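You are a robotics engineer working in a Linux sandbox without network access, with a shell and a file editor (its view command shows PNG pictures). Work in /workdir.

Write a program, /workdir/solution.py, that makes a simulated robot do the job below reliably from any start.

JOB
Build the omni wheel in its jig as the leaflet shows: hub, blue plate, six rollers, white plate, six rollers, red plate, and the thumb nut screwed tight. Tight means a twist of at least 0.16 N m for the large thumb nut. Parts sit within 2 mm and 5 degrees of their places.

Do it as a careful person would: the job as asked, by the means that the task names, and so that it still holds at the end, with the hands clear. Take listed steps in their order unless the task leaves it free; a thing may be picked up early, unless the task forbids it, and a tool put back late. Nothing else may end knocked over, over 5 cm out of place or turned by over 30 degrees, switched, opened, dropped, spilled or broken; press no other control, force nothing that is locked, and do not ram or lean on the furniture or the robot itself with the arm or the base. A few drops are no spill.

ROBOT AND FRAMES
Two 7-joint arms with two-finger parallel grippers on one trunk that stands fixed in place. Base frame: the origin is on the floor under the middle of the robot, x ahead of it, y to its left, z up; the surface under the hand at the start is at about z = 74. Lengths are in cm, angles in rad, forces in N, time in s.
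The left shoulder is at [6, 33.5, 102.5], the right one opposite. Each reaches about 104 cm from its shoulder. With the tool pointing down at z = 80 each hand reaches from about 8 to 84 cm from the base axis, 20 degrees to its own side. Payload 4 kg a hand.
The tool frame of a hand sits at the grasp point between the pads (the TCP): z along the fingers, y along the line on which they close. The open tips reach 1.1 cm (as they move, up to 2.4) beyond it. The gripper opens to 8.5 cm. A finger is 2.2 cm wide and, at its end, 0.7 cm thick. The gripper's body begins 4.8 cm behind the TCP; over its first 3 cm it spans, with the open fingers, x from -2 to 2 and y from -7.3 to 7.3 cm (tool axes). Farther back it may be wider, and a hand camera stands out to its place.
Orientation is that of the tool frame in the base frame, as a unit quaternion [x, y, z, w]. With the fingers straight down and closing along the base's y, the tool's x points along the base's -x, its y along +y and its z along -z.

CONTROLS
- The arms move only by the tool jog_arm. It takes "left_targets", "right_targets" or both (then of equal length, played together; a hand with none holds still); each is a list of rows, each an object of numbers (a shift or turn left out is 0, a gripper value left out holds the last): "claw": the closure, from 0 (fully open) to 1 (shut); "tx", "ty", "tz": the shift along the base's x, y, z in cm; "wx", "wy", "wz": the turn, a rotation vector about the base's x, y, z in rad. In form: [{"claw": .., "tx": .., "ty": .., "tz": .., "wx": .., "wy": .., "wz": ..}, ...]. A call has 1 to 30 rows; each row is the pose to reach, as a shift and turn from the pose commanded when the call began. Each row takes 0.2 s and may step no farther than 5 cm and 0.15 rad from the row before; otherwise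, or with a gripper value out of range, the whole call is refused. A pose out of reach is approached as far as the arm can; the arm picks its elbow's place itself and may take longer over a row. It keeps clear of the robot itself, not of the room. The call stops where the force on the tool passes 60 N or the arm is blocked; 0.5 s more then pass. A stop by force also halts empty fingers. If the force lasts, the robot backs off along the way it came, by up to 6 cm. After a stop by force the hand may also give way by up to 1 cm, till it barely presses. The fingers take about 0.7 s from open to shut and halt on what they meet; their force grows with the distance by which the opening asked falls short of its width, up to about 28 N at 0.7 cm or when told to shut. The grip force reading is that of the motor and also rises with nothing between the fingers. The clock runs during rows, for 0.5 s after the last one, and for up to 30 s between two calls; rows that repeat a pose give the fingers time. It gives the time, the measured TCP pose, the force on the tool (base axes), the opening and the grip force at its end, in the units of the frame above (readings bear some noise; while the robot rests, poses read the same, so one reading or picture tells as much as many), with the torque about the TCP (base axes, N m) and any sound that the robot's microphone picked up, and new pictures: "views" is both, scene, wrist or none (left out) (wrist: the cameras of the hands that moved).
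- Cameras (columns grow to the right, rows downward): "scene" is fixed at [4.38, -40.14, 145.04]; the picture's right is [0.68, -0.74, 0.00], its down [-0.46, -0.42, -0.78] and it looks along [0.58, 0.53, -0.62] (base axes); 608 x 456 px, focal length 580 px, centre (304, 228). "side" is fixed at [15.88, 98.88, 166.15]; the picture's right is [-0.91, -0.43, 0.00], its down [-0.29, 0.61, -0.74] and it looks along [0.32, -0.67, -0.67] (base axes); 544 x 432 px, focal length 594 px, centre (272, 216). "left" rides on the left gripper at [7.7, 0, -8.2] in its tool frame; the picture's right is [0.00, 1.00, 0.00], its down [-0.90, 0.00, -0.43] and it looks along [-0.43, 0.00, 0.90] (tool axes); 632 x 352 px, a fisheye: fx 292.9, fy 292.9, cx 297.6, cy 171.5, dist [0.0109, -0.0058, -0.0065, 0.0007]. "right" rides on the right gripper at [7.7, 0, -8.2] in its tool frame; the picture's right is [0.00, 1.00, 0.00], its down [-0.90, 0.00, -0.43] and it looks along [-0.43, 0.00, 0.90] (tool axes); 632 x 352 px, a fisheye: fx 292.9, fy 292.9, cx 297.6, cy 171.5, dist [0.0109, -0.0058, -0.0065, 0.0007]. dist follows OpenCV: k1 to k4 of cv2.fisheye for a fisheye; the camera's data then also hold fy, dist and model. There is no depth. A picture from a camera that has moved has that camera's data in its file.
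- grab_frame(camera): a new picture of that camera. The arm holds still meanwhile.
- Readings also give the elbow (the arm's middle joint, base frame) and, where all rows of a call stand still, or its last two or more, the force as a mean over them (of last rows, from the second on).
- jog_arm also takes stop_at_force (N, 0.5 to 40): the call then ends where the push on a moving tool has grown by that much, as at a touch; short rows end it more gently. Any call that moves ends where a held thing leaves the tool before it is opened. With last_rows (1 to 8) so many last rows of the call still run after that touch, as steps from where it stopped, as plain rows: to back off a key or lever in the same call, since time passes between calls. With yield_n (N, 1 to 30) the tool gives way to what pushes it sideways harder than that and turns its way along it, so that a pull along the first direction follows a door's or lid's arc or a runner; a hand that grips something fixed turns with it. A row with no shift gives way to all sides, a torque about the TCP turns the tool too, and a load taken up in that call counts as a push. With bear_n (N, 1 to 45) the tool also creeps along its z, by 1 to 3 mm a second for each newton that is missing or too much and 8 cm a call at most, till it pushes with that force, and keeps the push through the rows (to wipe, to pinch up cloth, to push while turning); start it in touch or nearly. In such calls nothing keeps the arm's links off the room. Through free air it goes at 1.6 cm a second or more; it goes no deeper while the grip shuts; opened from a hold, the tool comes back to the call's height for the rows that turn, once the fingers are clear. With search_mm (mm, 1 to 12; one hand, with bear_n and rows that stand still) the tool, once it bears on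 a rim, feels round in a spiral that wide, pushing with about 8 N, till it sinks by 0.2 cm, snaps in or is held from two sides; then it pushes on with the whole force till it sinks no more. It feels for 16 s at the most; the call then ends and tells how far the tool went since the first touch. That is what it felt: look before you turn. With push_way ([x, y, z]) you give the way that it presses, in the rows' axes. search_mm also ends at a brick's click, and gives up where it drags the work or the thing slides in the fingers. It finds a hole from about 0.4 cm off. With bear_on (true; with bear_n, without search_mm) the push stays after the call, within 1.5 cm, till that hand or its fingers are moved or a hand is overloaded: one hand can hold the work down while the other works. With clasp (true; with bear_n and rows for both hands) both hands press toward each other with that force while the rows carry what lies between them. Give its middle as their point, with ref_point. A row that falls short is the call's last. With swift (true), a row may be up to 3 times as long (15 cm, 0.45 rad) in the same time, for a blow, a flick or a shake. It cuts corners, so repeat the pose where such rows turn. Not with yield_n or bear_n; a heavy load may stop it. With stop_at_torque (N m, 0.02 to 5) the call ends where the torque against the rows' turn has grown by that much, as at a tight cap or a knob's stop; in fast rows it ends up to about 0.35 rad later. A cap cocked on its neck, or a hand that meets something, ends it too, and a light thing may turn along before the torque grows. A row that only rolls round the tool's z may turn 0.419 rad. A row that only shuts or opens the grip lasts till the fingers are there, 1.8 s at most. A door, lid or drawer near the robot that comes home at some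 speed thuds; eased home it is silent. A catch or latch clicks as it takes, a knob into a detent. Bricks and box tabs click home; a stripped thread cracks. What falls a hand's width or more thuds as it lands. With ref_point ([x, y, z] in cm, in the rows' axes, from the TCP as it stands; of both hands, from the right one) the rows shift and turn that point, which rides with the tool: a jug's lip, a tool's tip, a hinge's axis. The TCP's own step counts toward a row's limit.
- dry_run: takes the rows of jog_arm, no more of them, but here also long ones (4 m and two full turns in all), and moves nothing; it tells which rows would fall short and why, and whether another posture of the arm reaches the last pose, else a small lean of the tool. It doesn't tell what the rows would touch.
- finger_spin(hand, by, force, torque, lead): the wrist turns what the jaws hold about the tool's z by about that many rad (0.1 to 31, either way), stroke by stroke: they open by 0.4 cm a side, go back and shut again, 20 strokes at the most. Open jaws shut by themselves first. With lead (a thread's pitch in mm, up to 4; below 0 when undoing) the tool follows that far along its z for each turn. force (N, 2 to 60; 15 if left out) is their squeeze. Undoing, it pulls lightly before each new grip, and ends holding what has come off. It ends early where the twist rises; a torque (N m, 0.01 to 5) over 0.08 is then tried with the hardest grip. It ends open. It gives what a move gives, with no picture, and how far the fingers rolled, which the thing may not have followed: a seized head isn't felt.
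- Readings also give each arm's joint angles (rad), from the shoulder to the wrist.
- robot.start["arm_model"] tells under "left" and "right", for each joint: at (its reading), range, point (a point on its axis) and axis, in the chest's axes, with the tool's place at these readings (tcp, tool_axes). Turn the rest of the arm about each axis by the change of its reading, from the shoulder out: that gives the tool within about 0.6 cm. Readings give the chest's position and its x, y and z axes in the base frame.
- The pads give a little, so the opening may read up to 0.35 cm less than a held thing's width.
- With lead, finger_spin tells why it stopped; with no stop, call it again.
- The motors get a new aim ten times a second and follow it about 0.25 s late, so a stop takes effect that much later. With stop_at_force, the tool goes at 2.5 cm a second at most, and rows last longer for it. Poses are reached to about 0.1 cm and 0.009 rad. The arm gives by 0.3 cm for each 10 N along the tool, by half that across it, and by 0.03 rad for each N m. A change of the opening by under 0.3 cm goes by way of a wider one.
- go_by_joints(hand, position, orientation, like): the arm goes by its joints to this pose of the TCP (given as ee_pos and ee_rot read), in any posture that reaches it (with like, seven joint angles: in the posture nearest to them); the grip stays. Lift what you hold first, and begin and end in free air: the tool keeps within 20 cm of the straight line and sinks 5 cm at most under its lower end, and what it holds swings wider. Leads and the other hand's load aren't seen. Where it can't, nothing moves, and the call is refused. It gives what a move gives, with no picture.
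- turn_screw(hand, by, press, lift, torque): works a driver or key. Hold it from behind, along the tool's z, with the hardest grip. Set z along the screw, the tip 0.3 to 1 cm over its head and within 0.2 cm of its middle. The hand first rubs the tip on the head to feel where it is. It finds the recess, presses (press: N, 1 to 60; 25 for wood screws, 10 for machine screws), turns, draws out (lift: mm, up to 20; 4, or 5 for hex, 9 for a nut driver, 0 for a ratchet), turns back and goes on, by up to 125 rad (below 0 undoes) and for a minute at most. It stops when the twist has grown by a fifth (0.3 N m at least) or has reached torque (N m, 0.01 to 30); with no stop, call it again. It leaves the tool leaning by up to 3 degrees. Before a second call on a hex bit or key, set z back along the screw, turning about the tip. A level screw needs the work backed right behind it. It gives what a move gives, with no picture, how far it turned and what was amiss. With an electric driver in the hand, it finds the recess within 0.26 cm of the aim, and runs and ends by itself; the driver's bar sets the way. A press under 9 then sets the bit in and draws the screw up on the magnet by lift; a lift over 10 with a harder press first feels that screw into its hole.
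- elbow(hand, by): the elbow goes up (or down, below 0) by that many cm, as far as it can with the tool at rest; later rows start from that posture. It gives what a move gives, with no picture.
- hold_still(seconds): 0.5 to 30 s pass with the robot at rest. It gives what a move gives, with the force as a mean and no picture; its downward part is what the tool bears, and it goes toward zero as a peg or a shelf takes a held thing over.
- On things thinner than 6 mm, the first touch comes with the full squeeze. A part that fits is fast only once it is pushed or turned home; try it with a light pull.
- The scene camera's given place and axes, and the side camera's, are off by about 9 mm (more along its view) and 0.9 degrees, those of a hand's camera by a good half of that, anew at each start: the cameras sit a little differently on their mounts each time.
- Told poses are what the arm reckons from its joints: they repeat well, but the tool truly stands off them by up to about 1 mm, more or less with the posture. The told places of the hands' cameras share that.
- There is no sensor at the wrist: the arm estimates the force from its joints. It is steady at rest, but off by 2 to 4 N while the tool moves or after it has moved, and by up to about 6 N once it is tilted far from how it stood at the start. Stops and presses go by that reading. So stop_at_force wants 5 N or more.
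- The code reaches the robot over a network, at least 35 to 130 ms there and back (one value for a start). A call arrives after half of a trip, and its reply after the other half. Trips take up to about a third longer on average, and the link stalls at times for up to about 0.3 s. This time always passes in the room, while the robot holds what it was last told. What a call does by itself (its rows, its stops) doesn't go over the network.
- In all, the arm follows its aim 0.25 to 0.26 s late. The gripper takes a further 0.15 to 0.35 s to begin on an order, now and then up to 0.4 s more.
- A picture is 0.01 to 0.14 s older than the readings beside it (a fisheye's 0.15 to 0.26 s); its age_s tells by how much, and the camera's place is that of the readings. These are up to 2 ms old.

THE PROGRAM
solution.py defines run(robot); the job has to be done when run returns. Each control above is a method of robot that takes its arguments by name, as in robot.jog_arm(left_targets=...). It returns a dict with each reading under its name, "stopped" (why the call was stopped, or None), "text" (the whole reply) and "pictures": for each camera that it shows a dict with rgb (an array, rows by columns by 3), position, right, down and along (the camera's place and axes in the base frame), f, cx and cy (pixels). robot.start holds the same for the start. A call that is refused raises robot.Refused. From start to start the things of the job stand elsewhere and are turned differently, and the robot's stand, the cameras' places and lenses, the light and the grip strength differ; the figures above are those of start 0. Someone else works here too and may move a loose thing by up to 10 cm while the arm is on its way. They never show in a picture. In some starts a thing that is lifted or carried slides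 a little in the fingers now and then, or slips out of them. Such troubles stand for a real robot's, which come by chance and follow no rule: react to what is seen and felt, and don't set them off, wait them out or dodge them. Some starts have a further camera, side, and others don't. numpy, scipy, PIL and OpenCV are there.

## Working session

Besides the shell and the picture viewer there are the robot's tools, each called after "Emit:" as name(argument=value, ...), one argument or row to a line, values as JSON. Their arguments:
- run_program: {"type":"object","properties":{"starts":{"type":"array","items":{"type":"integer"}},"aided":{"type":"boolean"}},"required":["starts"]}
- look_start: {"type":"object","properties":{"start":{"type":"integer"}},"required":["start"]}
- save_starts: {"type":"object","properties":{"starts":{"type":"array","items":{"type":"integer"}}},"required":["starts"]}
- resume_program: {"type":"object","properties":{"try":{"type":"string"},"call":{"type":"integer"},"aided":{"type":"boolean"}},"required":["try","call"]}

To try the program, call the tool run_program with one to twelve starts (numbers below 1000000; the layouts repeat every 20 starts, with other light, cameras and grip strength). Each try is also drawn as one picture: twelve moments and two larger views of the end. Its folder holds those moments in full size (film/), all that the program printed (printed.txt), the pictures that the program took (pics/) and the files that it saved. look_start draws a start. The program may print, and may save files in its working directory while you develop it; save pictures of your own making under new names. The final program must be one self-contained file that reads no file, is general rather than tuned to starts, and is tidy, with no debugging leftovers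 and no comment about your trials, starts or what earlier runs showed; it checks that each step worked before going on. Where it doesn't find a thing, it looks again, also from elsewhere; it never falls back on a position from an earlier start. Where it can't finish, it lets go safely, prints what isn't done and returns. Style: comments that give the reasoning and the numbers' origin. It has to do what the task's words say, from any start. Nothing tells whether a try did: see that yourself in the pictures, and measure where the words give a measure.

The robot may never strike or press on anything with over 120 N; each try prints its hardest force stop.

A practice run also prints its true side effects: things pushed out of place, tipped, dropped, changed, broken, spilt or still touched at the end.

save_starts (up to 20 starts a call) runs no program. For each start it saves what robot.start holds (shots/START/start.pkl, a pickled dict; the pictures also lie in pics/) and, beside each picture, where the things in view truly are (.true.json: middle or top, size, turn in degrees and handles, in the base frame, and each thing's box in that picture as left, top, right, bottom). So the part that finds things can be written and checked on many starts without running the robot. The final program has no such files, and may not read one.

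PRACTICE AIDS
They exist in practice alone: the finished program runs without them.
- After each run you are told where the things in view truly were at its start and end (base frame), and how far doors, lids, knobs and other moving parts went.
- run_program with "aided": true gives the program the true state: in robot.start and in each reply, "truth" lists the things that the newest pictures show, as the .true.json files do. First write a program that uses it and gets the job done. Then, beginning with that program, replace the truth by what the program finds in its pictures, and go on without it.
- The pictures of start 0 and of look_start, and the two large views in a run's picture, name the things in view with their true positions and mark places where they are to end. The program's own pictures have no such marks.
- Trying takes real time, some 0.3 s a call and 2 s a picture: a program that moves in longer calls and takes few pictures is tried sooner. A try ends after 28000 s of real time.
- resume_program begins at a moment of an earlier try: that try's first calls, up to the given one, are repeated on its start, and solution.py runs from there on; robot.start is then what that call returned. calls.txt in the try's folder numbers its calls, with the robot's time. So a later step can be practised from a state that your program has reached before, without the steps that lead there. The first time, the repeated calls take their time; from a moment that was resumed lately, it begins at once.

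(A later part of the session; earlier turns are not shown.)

```bash
cd /workdir && ls . src my && cat src/00_head.py src/10_geom.py src/20_shapes.py
```

```text
.:
my
pics
runs
shots
solution.py
src
start0

my:
a.png
b.png
base_x.py
cal.pkl
cam.py
fit.py
g1.py
g2.py
g3.py
g4.py
g5.py
g6.py
head.py
known.py
lib.py
mont.py
o1.py
scenes0.png
scenes1.png
t1.py
t2.py
t3.py
t4.py
tr.py
x0.npy

src:
00_head.py
10_geom.py
20_shapes.py
30_vision.py
40_find.py
"""Build the omni wheel in its jig."""
from functools import cached_property

import cv2
import numpy as np
from numpy.linalg import inv, norm
from scipy.spatial.transform import Rotation

TABLE = 74.0

# ------------------------------------------------------------------ poses

UP = np.array([0.0, 0.0, 1.0])
SIXTH = np.pi / 3


def pose(place=(0, 0, 0), turn=(0, 0, 0)):
    """A 4 x 4 pose from a place and a rotation vector."""
    T = np.eye(4)
    T[:3, :3] = cv2.Rodrigues(np.array(turn, float))[0]
    T[:3, 3] = place
    return T


def level(x, y, z, yaw=0.0):
    return pose((x, y, z), (0, 0, yaw))


def spin(yaw):
    return level(0, 0, 0, yaw)


def rise(z):
    return level(0, 0, z)


def apply(T, points):
    return np.asarray(points, float) @ T[:3, :3].T + T[:3, 3]


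def heading(vector):
    return np.arctan2(vector[1], vector[0])


def yaw_of(T):
    return heading(T[:3, 0])


def tilt_of(T):
    return np.arccos(np.clip(T[2, 2], -1, 1))


def turn_of(T):
    return Rotation.from_matrix(T[:3, :3]).as_rotvec()


def wrap(angle, period=2 * np.pi):
    return (angle + period / 2) % period - period / 2


def unit(v):
    return v / (norm(v, axis=-1, keepdims=True) + 1e-12)


def apart(A, B):
    """Distance of two poses in the table's plane."""
    return norm(A[:2, 3] - B[:2, 3])


def swing(a, b):
    """The shortest turn that takes direction a into b, as a rotation vector."""
    axis = np.cross(a, b)
    return unit(axis) * np.arctan2(norm(axis), np.dot(a, b))


# ----------------------------------------------------------------- shapes
# A shape gives its edges as seen from an eye (rows of point and tangent) and
# tells which points lie in it. All sizes were measured in calibrated close-up
# pictures of the parts.

def line(a, b, count, trim=0.12):
    """Samples along an edge, short of its corners, where the blur bends it."""
    a, b = np.array(a, float), np.array(b, float)
    along = unit(b - a)
    points = np.linspace(a + trim * along, b - trim * along, count)
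    return np.c_[points, np.tile(along, (count, 1))]


def arc(radius, z, count, first=0.0, span=2 * np.pi):
    a = first + span * (np.arange(count) + 0.5) / count
    return np.c_[radius * np.cos(a), radius * np.sin(a), 0 * a + z, -np.sin(a), np.cos(a), 0 * a]


def moved(T, edges):
    return np.c_[apply(T, edges[:, :3]), edges[:, 3:] @ T[:3, :3].T]


def sixfold(edges, first=0.0):
    return np.vstack([moved(spin(first + k * SIXTH), edges) for k in range(6)])


def outline(corners, z, spacing):
    return np.vstack([line((*a, z), (*b, z), max(2, int(norm(np.subtract(a, b)) / spacing)))
                      for a, b in zip(corners, corners[1:])])


def rectangle(a, b, z, spacing=0.5):
    return outline([(a, -b), (a, b), (-a, b), (-a, -b), (a, -b)], z, spacing)


def hexagon(flat, z, first=0.0):
    side = flat * np.tan(SIXTH / 2)
    return sixfold(line((flat, -side, z), (flat, side, z), 6), first)


def faces_eye(edges, eye):
    """For a level outline run anticlockwise: does the wall under it face the eye?"""
    return np.sum((eye - edges[:, :3]) * np.cross(edges[:, 3:], UP), axis=1) > 0


def near_side(edges, eye):
    return edges[faces_eye(edges, eye)]


def far_side(edges, eye):
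    return edges[~faces_eye(edges, eye)]


def crisp(edges, eye, depth):
    """Leave out edges whose wall shows as a sliver of 0.4 to 4 px (at 293 px to
    the radian): its upper and lower edge blur into one that lies between them."""
    sight = eye - edges[:, :3]
    across = unit(np.cross(sight, edges[:, 3:]))
    wall = 293 * depth * abs(across[:, 2]) / norm(sight, axis=1)
    return edges[~faces_eye(edges, eye) | (wall < 0.4) | (wall > 4)]


def sector(P, first=0.0):
    """Coordinates of points along and across the nearest of six directions."""
    a = wrap(np.arctan2(P[..., 1], P[..., 0]) - first, SIXTH)
    r = np.hypot(P[..., 0], P[..., 1])
    return r * np.cos(a), r * abs(np.sin(a))


def between(values, low, high, margin):
    return (values > low - margin) & (values < high + margin)


def in_disc(P, radius, low, high, margin):
    return (np.hypot(P[..., 0], P[..., 1]) < radius + margin) & between(P[..., 2], low, high, margin)


def in_box(P, a, b, low, high, margin):
    return (abs(P[..., 0]) < a + margin) & (abs(P[..., 1]) < b + margin) & between(P[..., 2], low, high, margin)


class Fingers:
    """Both fingers at one opening, in the tool's frame."""
    HALF, THICK, LONG = 1.096, 0.66, 3.75
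    size = 12.0

    def __init__(self, width):
        self.face = width / 2 + 0.012
        self.tip = self.reach(width)

    @staticmethod
    def reach(width):
        """How far the tips stand beyond the TCP: they swing on links of 5.715 cm."""
        return 2.38 - 5.715 + np.sqrt(5.715 ** 2 - (width / 2 - 0.572) ** 2)

    def silhouette(self, grow=0.0):
        """The part of the pads' outline that stands dark against the room."""
        x, z, edges = self.HALF + grow, self.tip + grow, []
        for y in (self.face, -self.face):
            out = np.sign(y)
            edges += [line((-x, y, z), (x, y, z), 8, 0.4),
                      line((-x, y, z), (-x, y, z - self.LONG), 14, 0.5),
                      line((x - 0.073, y, z - 0.229), (x - 0.073, y + out * self.THICK, z - 0.229), 5)]
        return np.vstack(edges)

    def edges(self, eye):
        x, z, edges = self.HALF, self.tip, [self.silhouette()]
        for side in (1, -1):
            inner, outer = side * (self.face + 0.146), side * (self.face + self.THICK)
            edges += [line((x, y, z), (x, y, z - self.LONG), 14, 0.4) for y in (inner, outer)]
            edges.append(line((x, inner, z - self.LONG), (x, outer, z - self.LONG), 4))
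        return np.vstack(edges)

    def holds(self, P, margin):
        x, out, back = abs(P[..., 0]), abs(P[..., 1]) - self.face, self.tip - P[..., 2]
        pad = (x < self.HALF + margin) & between(out, 0, self.THICK, margin) & between(back, 0.2, self.LONG, margin)
        rib = (x < 0.8 + margin) & between(out, 0.5, 1.5, margin) & between(back, 0.7, 5, margin)
        links = (x < 2 + margin) & between(out, 0.1, 4, margin) & between(back, 4.2, 11, margin)
        return pad | rib | links


class Plate:
    """A plate: the origin is the middle of its top, x points at a roller's pocket.

    Each pocket narrows inward to a notch for a finger. hole is the angle from a
    pocket to a flat of the hexagonal hole. The white plate has a second star
    under the first, turned by half a pocket."""
    RIM, NOTCH, NOTCH_HALF, STEP, POCKET_HALF, HOLE = 6.05, 2.755, 1.15, 3.975, 1.68, 0.965
    AXLE, SLOT_HALF, SLOT_END = 5.16, 0.24, 2.28
    size = 7.0

    def __init__(self, thick, star, hole, slots):
        self.thick, self.star, self.hole = thick, star, hole
        w, inner, outer = self.POCKET_HALF, self.AXLE - self.SLOT_HALF, self.AXLE + self.SLOT_HALF
        side = [(self.NOTCH, self.NOTCH_HALF), (self.STEP, self.NOTCH_HALF), (self.STEP, w)]
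        if slots:
            side += [(inner, w), (inner, self.SLOT_END), (outer, self.SLOT_END), (outer, w)]
        else:
            side.append((np.sqrt(self.RIM ** 2 - w ** 2), w))
        pocket = outline([(x, -y) for x, y in side[::-1]] + side, 0, 0.22)
        gap = np.arcsin(w / self.RIM) + 0.03
        self.top = np.vstack([sixfold(np.vstack([pocket, arc(self.RIM, 0, 10, gap, SIXTH - 2 * gap)])),
                              hexagon(self.HOLE, 0, hole) * (1, 1, 1, -1, -1, -1)])

    def edges(self, eye):
        return crisp(self.top, eye, 0.9)

    def holds(self, P, margin):
        along, across = sector(P, np.where(P[..., 2] < -self.star, SIXTH / 2, 0) if self.star < self.thick else 0)
        cut = (((along > self.NOTCH + margin) & (across < self.NOTCH_HALF - margin))
               | ((along > self.STEP + margin) & (across < self.POCKET_HALF - margin))
               | (sector(P, self.hole)[0] < self.HOLE - margin))
        return in_disc(P, self.RIM, -self.thick, 0, margin) & ~cut


class Hub:
    """The hub: the origin is the middle of its foot, x is normal to a flat."""
    FLAT, FLANGE, STUB, SEAT, SHOULDER, STUD, TOP = 0.91, 1.8, 1.0, 1.4, 5.6, 0.45, 6.4
    size = 7.0

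    def edges(self, eye):
        corner = (self.FLAT, self.FLAT * np.tan(SIXTH / 2))
        edges = [arc(self.FLANGE, self.SEAT, 56), hexagon(self.FLAT, self.SHOULDER), arc(self.STUD, self.TOP, 14),
                 sixfold(line((*corner, self.SEAT), (*corner, self.SHOULDER), 12, 0.25))]
        if unit(eye)[2] < 0.7:
            edges += [arc(self.FLANGE, self.STUB, 40), hexagon(self.FLAT, 0),
                      sixfold(line((*corner, 0), (*corner, self.STUB), 3))]
        return np.vstack(edges)

    def holds(self, P, margin):
        shaft = (sector(P)[0] < self.FLAT + margin) & between(P[..., 2], 0, self.SHOULDER, margin)
        return shaft | in_disc(P, self.FLANGE, self.STUB, self.SEAT, margin) | in_disc(P, self.STUD, 0, self.TOP, margin)


class Nut:
    """The thumb nut, a knurled disc on a collar: the origin is the middle of its top."""
    RIM, BORE, DISC, COLLAR, HIGH = 1.565, 0.5, 0.85, 0.9, 1.25
    size = 2.5

    def edges(self, eye):
        return np.vstack([arc(self.RIM, 0, 48), arc(self.BORE, 0, 20)])

    def holds(self, P, margin):
        return in_disc(P, self.RIM, -self.DISC, 0, margin) | in_disc(P, self.COLLAR, -self.HIGH, 0, margin)


class Roller:
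    """A roller, a barrel on a pin: the origin is its middle, x its axis."""
    BELLY, END, HALF, PIN, PIN_END = 1.085, 0.865, 1.61, 0.2, 2.2
    size = 2.6

    def radius(self, x):
        return self.BELLY - (self.BELLY - self.END) * (x / self.HALF) ** 2

    @staticmethod
    def contour(x, r, slope, eye):
        """Where the lines of sight graze a body turned about x."""
        graze = (r + slope * (eye[0] - x)) / np.hypot(eye[1], eye[2])
        edges = []
        for side in (1, -1):
            a = np.arctan2(eye[2], eye[1]) + side * np.arccos(np.clip(graze, -1, 1))
            along = unit(np.c_[0 * x + 1, slope * np.cos(a), slope * np.sin(a)])
            edges.append(np.c_[x, r * np.cos(a), r * np.sin(a), along])
        return edges

    def edges(self, eye):
        x = np.linspace(-1, 1, 14) * (self.HALF - 0.12)
        edges = self.contour(x, self.radius(x), -2 * (self.BELLY - self.END) * x / self.HALF ** 2, eye)
        for end in (1, -1):
            rim = arc(self.END, end * self.HALF, 28)[:, [2, 0, 1, 5, 3, 4]]
            # Of an end's rim only the half against the background has contrast.
            toward = unit(rim[:, 1:3]) @ unit(eye[1:])
            edges.append(rim[toward < -0.2] if end * eye[0] > self.HALF else rim[toward > 0.3])
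        return np.vstack(edges)

    def holds(self, P, margin):
        x, r = abs(P[..., 0]), np.hypot(P[..., 1], P[..., 2])
        return (((x < self.HALF + margin) & (r < self.radius(x) + margin))
                | ((x < self.PIN_END + margin) & (r < self.PIN + margin)))


class Jig:
    """The jig: the origin is the floor of its socket, level with the base plate's
    top; x runs along the plate and is normal to a flat of the socket."""
    LONG, WIDE, BASE, BOSS, HIGH, RECESS, SOCKET = 7.5, 4.5, 0.4, 3.59, 1.4, 1.97, 0.965
    size = 9.0

    def edges(self, eye):
        return np.vstack([crisp(rectangle(self.LONG, self.WIDE, 0, 0.4), eye, self.BASE),
                          near_side(arc(self.BOSS, self.HIGH, 60), eye),
                          far_side(arc(self.RECESS, self.HIGH, 40), eye), hexagon(self.SOCKET, Hub.STUB)])

    def holds(self, P, margin):
        hollow = in_disc(P, self.RECESS, Hub.STUB, 9, -margin) | (sector(P)[0] < self.SOCKET - margin)
        return (in_box(P, self.LONG, self.WIDE, -self.BASE, 0, margin)
                | (in_disc(P, self.BOSS, 0, self.HIGH, margin) & ~hollow))


class Tray:
    """The board under the plates: the origin is the middle of its top."""
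    LONG, WIDE, THICK = 12.95, 12.45, 1.0
    size = 19.0

    def edges(self, eye):
        return rectangle(self.LONG, self.WIDE, 0)

    def holds(self, P, margin):
        return in_box(P, self.LONG, self.WIDE, -self.THICK, 0, margin)


class Rack:
    """The rollers' rack: the origin is amid the rollers, x runs along their axes."""
    HALF, HIGH, FLOOR, RAIL_TOP, RAIL_END, RAIL = 9.5, 2.25, -1.35, 0.2, 8.5, (1.7, 2.4)
    ROWS, PITCH = (-6.0, 0.0, 6.0), 4.6
    size = 14.0

    def __init__(self):
        self.slots = [level(x, k * self.PITCH, 0) for x in self.ROWS for k in (-1.5, -0.5, 0.5, 1.5)]
        inner, outer = self.RAIL
        rail = np.vstack([line((outer, -2, self.RAIL_TOP), (outer, 2, self.RAIL_TOP), 6),
                          line((inner, 2, self.RAIL_TOP), (inner, -2, self.RAIL_TOP), 6)])
        self.rails = np.vstack([moved(level(x, k * self.PITCH, 0, turn), rail)
                                for x in self.ROWS for k in (-1, 0, 1) for turn in (0, np.pi)])

    def edges(self, eye):
        return np.vstack([crisp(rectangle(self.HALF, self.HALF, self.FLOOR), eye, 0.9), crisp(self.rails, eye, 1.5)])

    def holds(self, P, margin):
        rail = between(abs(wrap(P[..., 0], self.ROWS[2])), *self.RAIL, margin)
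        return (in_box(P, self.HALF, self.HALF, -self.HIGH, self.FLOOR, margin)
                | (rail & in_box(P, self.HALF - 1, self.RAIL_END, self.FLOOR, self.RAIL_TOP, margin)))


class Leaflet:
    """The leaflet and its prop: the origin is the middle of its foot, x points behind it."""
    HALF, HIGH, DEEP, SLOPE = 21.0, 26.0, 19.0, np.tan(np.radians(30))
    size = 38.0

    def edges(self, eye):
        return np.vstack([line((0, self.HALF, 0), (0, -self.HALF, 0), 60)]
                         + [line((0, y, 0), (12 * self.SLOPE, y, 12), 20) for y in (self.HALF, -self.HALF)])

    def holds(self, P, margin):
        front = P[..., 2] * self.SLOPE
        return between(P[..., 0], front, self.DEEP, margin) & in_box(P, self.DEEP, self.HALF, 0, self.HIGH, margin)


HUB, NUT, ROLLER, JIG, TRAY, RACK, LEAFLET = Hub(), Nut(), Roller(), Jig(), Tray(), Rack(), Leaflet()
BLUE = Plate(thick=1.0, star=1.0, hole=0.0, slots=True)
WHITE = Plate(thick=2.4, star=1.5, hole=SIXTH / 2, slots=True)
RED = Plate(thick=0.9, star=0.9, hole=SIXTH / 2, slots=False)
```

```bash
cd /workdir && cat src/30_vision.py src/40_find.py
```

```text
# --------------------------------------------------------------- pictures

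# The hand camera's told pose in the tool's frame.
TOLD_MOUNT = pose((7.68, 0, -8.24), (0, 0, np.pi / 2)) @ pose(turn=(-0.4446, 0, 0))


def sample(image, pixels, how=cv2.INTER_LINEAR):
    pixels = pixels.astype(np.float32)
    return cv2.remap(image, pixels[..., 0], pixels[..., 1], how, borderMode=cv2.BORDER_REPLICATE)


class View:
    """A picture of a hand's camera, with the tool's pose at that moment."""

    def __init__(self, picture, mount, width):
        told = pose(picture["position"])
        axes = np.array([picture["right"], picture["down"], picture["along"]]).T
        told[:3, :3] = Rotation.from_matrix(axes).as_matrix()
        self.tool = told @ inv(TOLD_MOUNT)
        self.mount = mount
        self.fingers = Fingers(width)
        self.rgb = cv2.GaussianBlur(np.asarray(picture["rgb"], np.float32), (0, 0), 0.6)
        self.focal, self.dist = picture["f"], picture["dist"]
        # The told centre counts from the picture's corner, OpenCV from a pixel's middle.
        self.centre = np.array([picture["cx"], picture["cy"]]) - 0.5

    @property
    def camera(self):
        return self.tool @ self.mount

    @cached_property
    def finger_mask(self):
        points = np.mgrid[-2:2.1:0.25, -9:9:0.25, -9:3:0.25].reshape(3, -1).T
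        pixels = self.pixels(apply(inv(self.mount), points[self.fingers.holds(points, 0.1)]))
        mask = np.zeros(self.rgb.shape[:2], np.uint8)
        mask[tuple(pixels[self.shows(pixels, 0)].astype(int).T[::-1])] = 255
        return cv2.dilate(mask, np.ones((13, 13)))

    def pixels(self, points):
        """Fisheye projection of points given in the camera's frame."""
        r = np.hypot(points[..., 0], points[..., 1]) + 1e-9
        angle = np.arctan2(r, points[..., 2])
        bent = angle * np.polyval([*self.dist[::-1], 1], np.minimum(angle, 1.3) ** 2)
        return self.focal * points[..., :2] * (bent / r)[..., None] + self.centre

    def project(self, points):
        return self.pixels(apply(inv(self.camera), points))

    def shows(self, pixels, border=4):
        """Are the pixels in the picture and in the lens's circle of 1.08 rad?"""
        rows, columns = self.rgb.shape[:2]
        return (between(pixels[..., 0], 0, columns - 1, -border) & between(pixels[..., 1], 0, rows - 1, -border)
                & (norm(pixels - self.centre, axis=-1) < 1.08 * self.focal - border))

    def find_edges(self, edges, reach):
        """For model edges (camera frame), the strongest near step of colour
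        across each: whether there is one, its pixel and the edge's normal."""
        pixels = self.pixels(edges[:, :3])
        along = unit(self.pixels(edges[:, :3] + 0.01 * edges[:, 3:]) - pixels)
        normal = np.c_[along[:, 1], -along[:, 0]]
        offsets = np.arange(-reach - 1, reach + 1.01, 0.5)
        scan = pixels[:, None] + offsets[:, None] * normal[:, None]
        before, middle, after = (sample(self.rgb, scan + k * along[:, None], cv2.INTER_CUBIC) for k in (-1, 0, 1))
        profile = (before + middle + after) / 3
        step = norm(profile[:, 2:] - profile[:, :-2], axis=2)
        askew = norm(after - before, axis=2)[:, 2:-2] / 2
        low, peak, high = step[:, :-2], step[:, 1:-1], step[:, 2:]
        # The grain makes steps of up to 3 levels; an edge over 30 degrees askew is another one.
        strength = np.where((peak > low) & (peak >= high) & (peak > 3.5) & (askew < 0.6 * peak), peak, 0)
        best = np.argmax(strength * np.exp(-0.5 * (offsets[2:-2] / reach) ** 2), axis=1)
        at = np.arange(len(best)), best
        offset = offsets[2:-2][best] + 0.25 * (low[at] - high[at]) / np.minimum(low[at] - 2 * peak[at] + high[at], -1e-6)
        return strength[at] > 0, pixels + offset[:, None] * normal, normal


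SIGHT_STEPS = np.r_[np.arange(0.08, 2, 0.12), np.arange(2, 9, 0.3)]


def hidden(points, eye, shape, margin):
    """Which points does the shape hide from the eye? All in the shape's frame."""
    sight = unit(eye - points)
    nearest = -np.sum(points * sight, axis=1)
    close = norm(points + np.maximum(nearest, 0)[:, None] * sight, axis=1) < shape.size
    result = np.zeros(len(points), bool)
    if margin < 0:
        steps = SIGHT_STEPS[None]
    else:
        steps = np.maximum(nearest[close, None] + np.arange(-shape.size, shape.size, 0.3), 0.25)
    result[close] = shape.holds(points[close, None] + steps[..., None] * sight[close, None], margin).any(axis=1)
    return result


class Sighting:
    """One shape in one view. where(x) is its pose in the camera's frame for the
    unknowns x of a fit; others are (shape, pose in the room) that may hide it."""

    def __init__(self, view, shape, where, others=()):
        self.view, self.shape, self.where = view, shape, where
        self.others = [] if shape is view.fingers else [(view.fingers, view.tool), *others]

    def choose_edges(self, x):
        T = self.where(x)
        eye = inv(T)[:3, 3]
        edges = self.shape.edges(eye)
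        edges = edges[self.view.shows(self.view.pixels(apply(T, edges[:, :3])))]
        if self.others:
            edges = edges[~hidden(edges[:, :3], eye, self.shape, -0.03)]
        for shape, place in self.others:
            to_other = inv(place) @ self.view.camera
            edges = edges[~hidden(apply(to_other @ T, edges[:, :3]), to_other[:3, 3], shape, 0.08)]
        self.edges = edges

    def match(self, x, reach):
        self.points, self.pixels, self.normals = np.zeros((0, 3)), np.zeros((0, 2)), np.zeros((0, 2))
        if len(self.edges):
            found, pixels, normals = self.view.find_edges(moved(self.where(x), self.edges), reach)
            self.points, self.pixels, self.normals = self.edges[found, :3], pixels[found], normals[found]

    def misfit(self, x):
        return np.sum((self.view.pixels(apply(self.where(x), self.points)) - self.pixels) * self.normals, axis=1)


def fit(sightings, spread, reaches):
    """Find the unknowns, expected within spread of zero, that lay the model edges
    on those of the pictures. The search narrows through reaches (px). Also gives
    the share of edge samples that are met within 0.8 px."""
    spread = np.asarray(spread, float)
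    x = np.zeros(len(spread))

    def misfit(x):
        return np.concatenate([s.misfit(x) for s in sightings])

    for round_, reach in enumerate(reaches):
        for s in sightings:
            if round_ in (0, len(reaches) - 2):
                s.choose_edges(x)
            s.match(x, reach)
        now = misfit(x)
        slopes = np.array([(misfit(x + 1e-4 * e) - now) / 1e-4 for e in np.eye(len(x))]).T
        change = 0 * x
        for _ in range(4):
            # Cauchy weights; an edge is good to about 0.7 px, as neighbours err alike.
            weight = 2 / (1 + ((now + slopes @ change) / (reach / 3)) ** 2)
            change = -np.linalg.solve(slopes.T * weight @ slopes + np.diag(spread ** -2),
                                      slopes.T @ (weight * now) + x / spread ** 2)
        x = x + change
    # Under 20 samples in sight prove nothing.
    return x, np.sum(abs(misfit(x)) < 0.8) / max(20, sum(len(s.edges) for s in sightings))


def calibrate(views):
    """The camera's true pose on the tool, from the fingers at several openings."""
    lights = [np.log(np.clip(cv2.GaussianBlur(view.rgb.max(axis=2), (0, 0), 1.5), 30, 120)) for view in views]
    results = []
    # Try shifts of up to three times the stated error, which is largest along the view.
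    for depth in np.arange(-2.4, 2.41, 0.3):
        shifts = np.mgrid[-1.6:1.61:0.1, -1.6:1.61:0.1, 0:1].reshape(3, -1).T + (0, 0, depth)
        contrast = 0
        for view, light in zip(views, lights):
            for grow in (0.15, -0.15):
                points = apply(inv(TOLD_MOUNT), view.fingers.silhouette(grow)[::2, :3])
                contrast += np.sign(grow) * sample(light, view.pixels(points - shifts[:, None])).mean(axis=1)
        rough = TOLD_MOUNT @ pose(shifts[np.argmax(contrast)])
        sightings = [Sighting(view, view.fingers, lambda x: inv(rough @ pose(x[:3], x[3:]))) for view in views]
        x, share = fit(sightings, [0.5] * 3 + [0.006] * 3, (5, 4, 3, 2, 1.5, 1.5))
        results.append((rough @ pose(x[:3], x[3:]), share))
    return max(results, key=lambda result: result[1])


# ---------------------------------------------------------- finding things

# Expected errors of a guess along and about a thing's own axes. 0.004 rad is
# what the calibration leaves of the camera's turn.
STANDING = (0.5, 0.5, 0.1, 0.004, 0.004, 0.2)
LOOSE = (0.5, 0.5, 0.6, 0.08, 0.08, 0.2)
WIDE, NARROW = (8, 6, 4, 3, 2, 1.5), (4, 3, 2, 1.5)


def locate(shape, guess, views, spread, others=(), reaches=WIDE):
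    """Refine a pose by the edges in some views; gives it and the share of edges met."""
    def sighting(k, view):
        to_camera = inv(view.camera) @ guess
        slack = slice(3 * k + 3, 3 * k + 6)
        return Sighting(view, shape, lambda x: to_camera @ pose(x[:3] + (x[slack] if k else 0), x[3:6]), others)

    # Told poses disagree by about half a millimetre, so later views may shift against the first.
    x, share = fit([sighting(k, view) for k, view in enumerate(views)],
                   [*spread] + [0.05] * 3 * (len(views) - 1), reaches)
    return guess @ pose(x[:3], x[3:6]), share


def tint(first, second, low, high):
    """A measure from 0 to 1 of how far one colour channel exceeds another."""
    def measure(rgb):
        excess = (rgb[..., first] - rgb[..., second]) / (rgb.sum(axis=-1) + 20)
        return np.clip((excess - low) / (high - low), 0, 1)
    return measure


def paleness(rgb):
    """Paper, steel and the white plate are far richer in blue than wood and grey plastic."""
    return np.log(np.clip(rgb[..., 2], 60, 230))


def darkness(rgb):
    return -np.log(np.clip(rgb.max(axis=-1), 50, 130))


# As shares of the channels' sum, wood has 0.2 to 0.3 more red than blue, 0.1 to
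# 0.15 more red than green and as much more green than blue.
BLUENESS, REDNESS = tint(2, 0, 0.12, 0.22), tint(0, 1, 0.2, 0.3)
GREYNESS, BRASSINESS = tint(2, 0, -0.16, -0.04), tint(1, 2, 0.13, 0.27)


class Pattern:
    """How a thing in one resting pose looks from above: level outlines, run
    anticlockwise, with more of some colour at gap inside them than outside."""

    def __init__(self, rest, colour, outlines, gap, period, spread):
        self.rest, self.colour, self.spread = rest, colour, spread
        edges = np.vstack(outlines)
        out = gap * np.cross(edges[:, 3:], UP)
        self.probes = np.vstack([edges[:, :3] - out, edges[:, :3] + out])
        self.weights = np.repeat([1, -1], len(edges)) / len(edges)
        # From one yaw to the next the farthest probe moves by one gap.
        self.yaws = np.arange(0, period, gap / norm(edges[:, :2], axis=1).max()) if period else [0.0]


def plate_pattern(plate, colour):
    top = TABLE + 2 + plate.thick
    return Pattern(rise(top), colour, [moved(rise(top), RED.top)], 0.3, SIXTH, LOOSE)


BACKWARD = (1, 1, 1, -1, -1, -1)
PATTERNS = {
    JIG: [Pattern(rise(TABLE + JIG.BASE), GREYNESS, [rectangle(JIG.LONG, JIG.WIDE, TABLE + JIG.BASE)],
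                  0.6, np.pi, STANDING)],
    TRAY: [Pattern(rise(TABLE + TRAY.THICK), GREYNESS, [rectangle(TRAY.LONG, TRAY.WIDE, TABLE + TRAY.THICK)],
                   0.8, np.pi, STANDING)],
    RACK: [Pattern(rise(TABLE + RACK.HIGH), paleness, [moved(rise(TABLE + RACK.HIGH), RACK.rails)],
                   0.35, np.pi, STANDING)],
    LEAFLET: [Pattern(rise(TABLE), paleness, [outline([(4, 21), (0, 21), (0, -21), (4, -21)], TABLE, 0.5)],
                      1.0, 2 * np.pi, STANDING)],
    BLUE: [plate_pattern(BLUE, BLUENESS)],
    WHITE: [plate_pattern(WHITE, paleness)],
    RED: [plate_pattern(RED, REDNESS)],
    NUT: [Pattern(rise(TABLE + 1.6), BRASSINESS,
                  [arc(NUT.RIM, TABLE + 1.6, 36), arc(NUT.BORE, TABLE + 1.6, 8) * BACKWARD], 0.4, 0, LOOSE)],
    # A toppled hub rests on its flange and its shoulder, 100 degrees from upright.
    HUB: [Pattern(rise(TABLE + 0.2), paleness, [arc(HUB.FLANGE, TABLE + 1.6, 36), arc(HUB.FLAT, TABLE + 5.8, 18)],
                  0.4, 0, (0.5, 0.5, 0.4, 0.004, 0.004, 0.3)),
          Pattern(pose((-2.8, 0, TABLE + 2.2), (0, np.radians(100), 0)), paleness,
                  [rectangle(2.8, HUB.FLAT, TABLE + 2, 0.3)], 0.5, 2 * np.pi, (0.5, 0.5, 0.5, 0.15, 0.08, 0.3))],
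    ROLLER: [Pattern(rise(TABLE + 1.6), darkness, [rectangle(ROLLER.HALF, 1.0, TABLE + 1.6, 0.3)],
                     0.45, np.pi, (0.5, 0.5, 0.8, 0.001, 0.1, 0.3))],
}
CELL = 0.2


def mosaic(views, colour, xs, ys, z):
    """A map of a colour at one height; each spot is taken mainly from the nearest view."""
    grid = np.stack(np.meshgrid(xs, ys, [z], indexing="ij"), axis=-1)[:, :, 0]
    total, weights = 0, 1e-12
    for view in views:
        pixels = view.project(grid)
        seen = view.shows(pixels) & (sample(view.finger_mask, pixels) == 0)
        weight = seen * (30 / norm(grid - view.camera[:3, 3], axis=-1)) ** 10
        total, weights = total + weight * sample(colour(view.rgb), pixels), weights + weight
    return (total / weights).astype(np.float32), (weights > 1e-9).astype(np.float32)


def scan(pattern, views, area, count):
    """The poses in an area (x from, x to, y from, y to) that best match a pattern."""
    half = int(norm(pattern.probes[:, :2], axis=1).max() / CELL) + 2
    xs, ys = (np.arange(low - half * CELL, high + half * CELL, CELL) for low, high in (area[:2], area[2:]))
    layers = []
    for z in np.unique(pattern.probes[:, 2]):
        plan, seen = mosaic(views, pattern.colour, xs, ys, z)
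        # Unseen spots get the colour of their surroundings, so that they make no edges.
        around = cv2.blur(plan * seen, (41, 41)) + 1e-4 * plan.sum() / (seen.sum() + 1)
        layers.append((z, np.where(seen > 0, plan, around / (cv2.blur(seen, (41, 41)) + 1e-4))))
    best, best_yaw = np.full((len(xs), len(ys)), -np.inf, np.float32), np.zeros((len(xs), len(ys)))
    for yaw in pattern.yaws:
        cells = np.round(apply(spin(yaw), pattern.probes)[:, :2] / CELL).astype(int) + half
        score = 0
        for z, plan in layers:
            kernel, here = np.zeros((2 * half + 1,) * 2, np.float32), pattern.probes[:, 2] == z
            np.add.at(kernel, tuple(cells[here].T), pattern.weights[here])
            score = score + cv2.filter2D(plan, -1, kernel)
        score = cv2.GaussianBlur(score, (0, 0), 1.0)
        best_yaw[score > best] = yaw
        best = np.maximum(best, score)
    peaks = np.argwhere(((best == cv2.dilate(best, np.ones((11, 11)))) & (best > 0.06))[half:-half, half:-half]) + half
    peaks = sorted(map(tuple, peaks), key=lambda cell: -best[cell])[:count]
    return [(best[i, j], level(xs[i], ys[j], 0, best_yaw[i, j])) for i, j in peaks]
```

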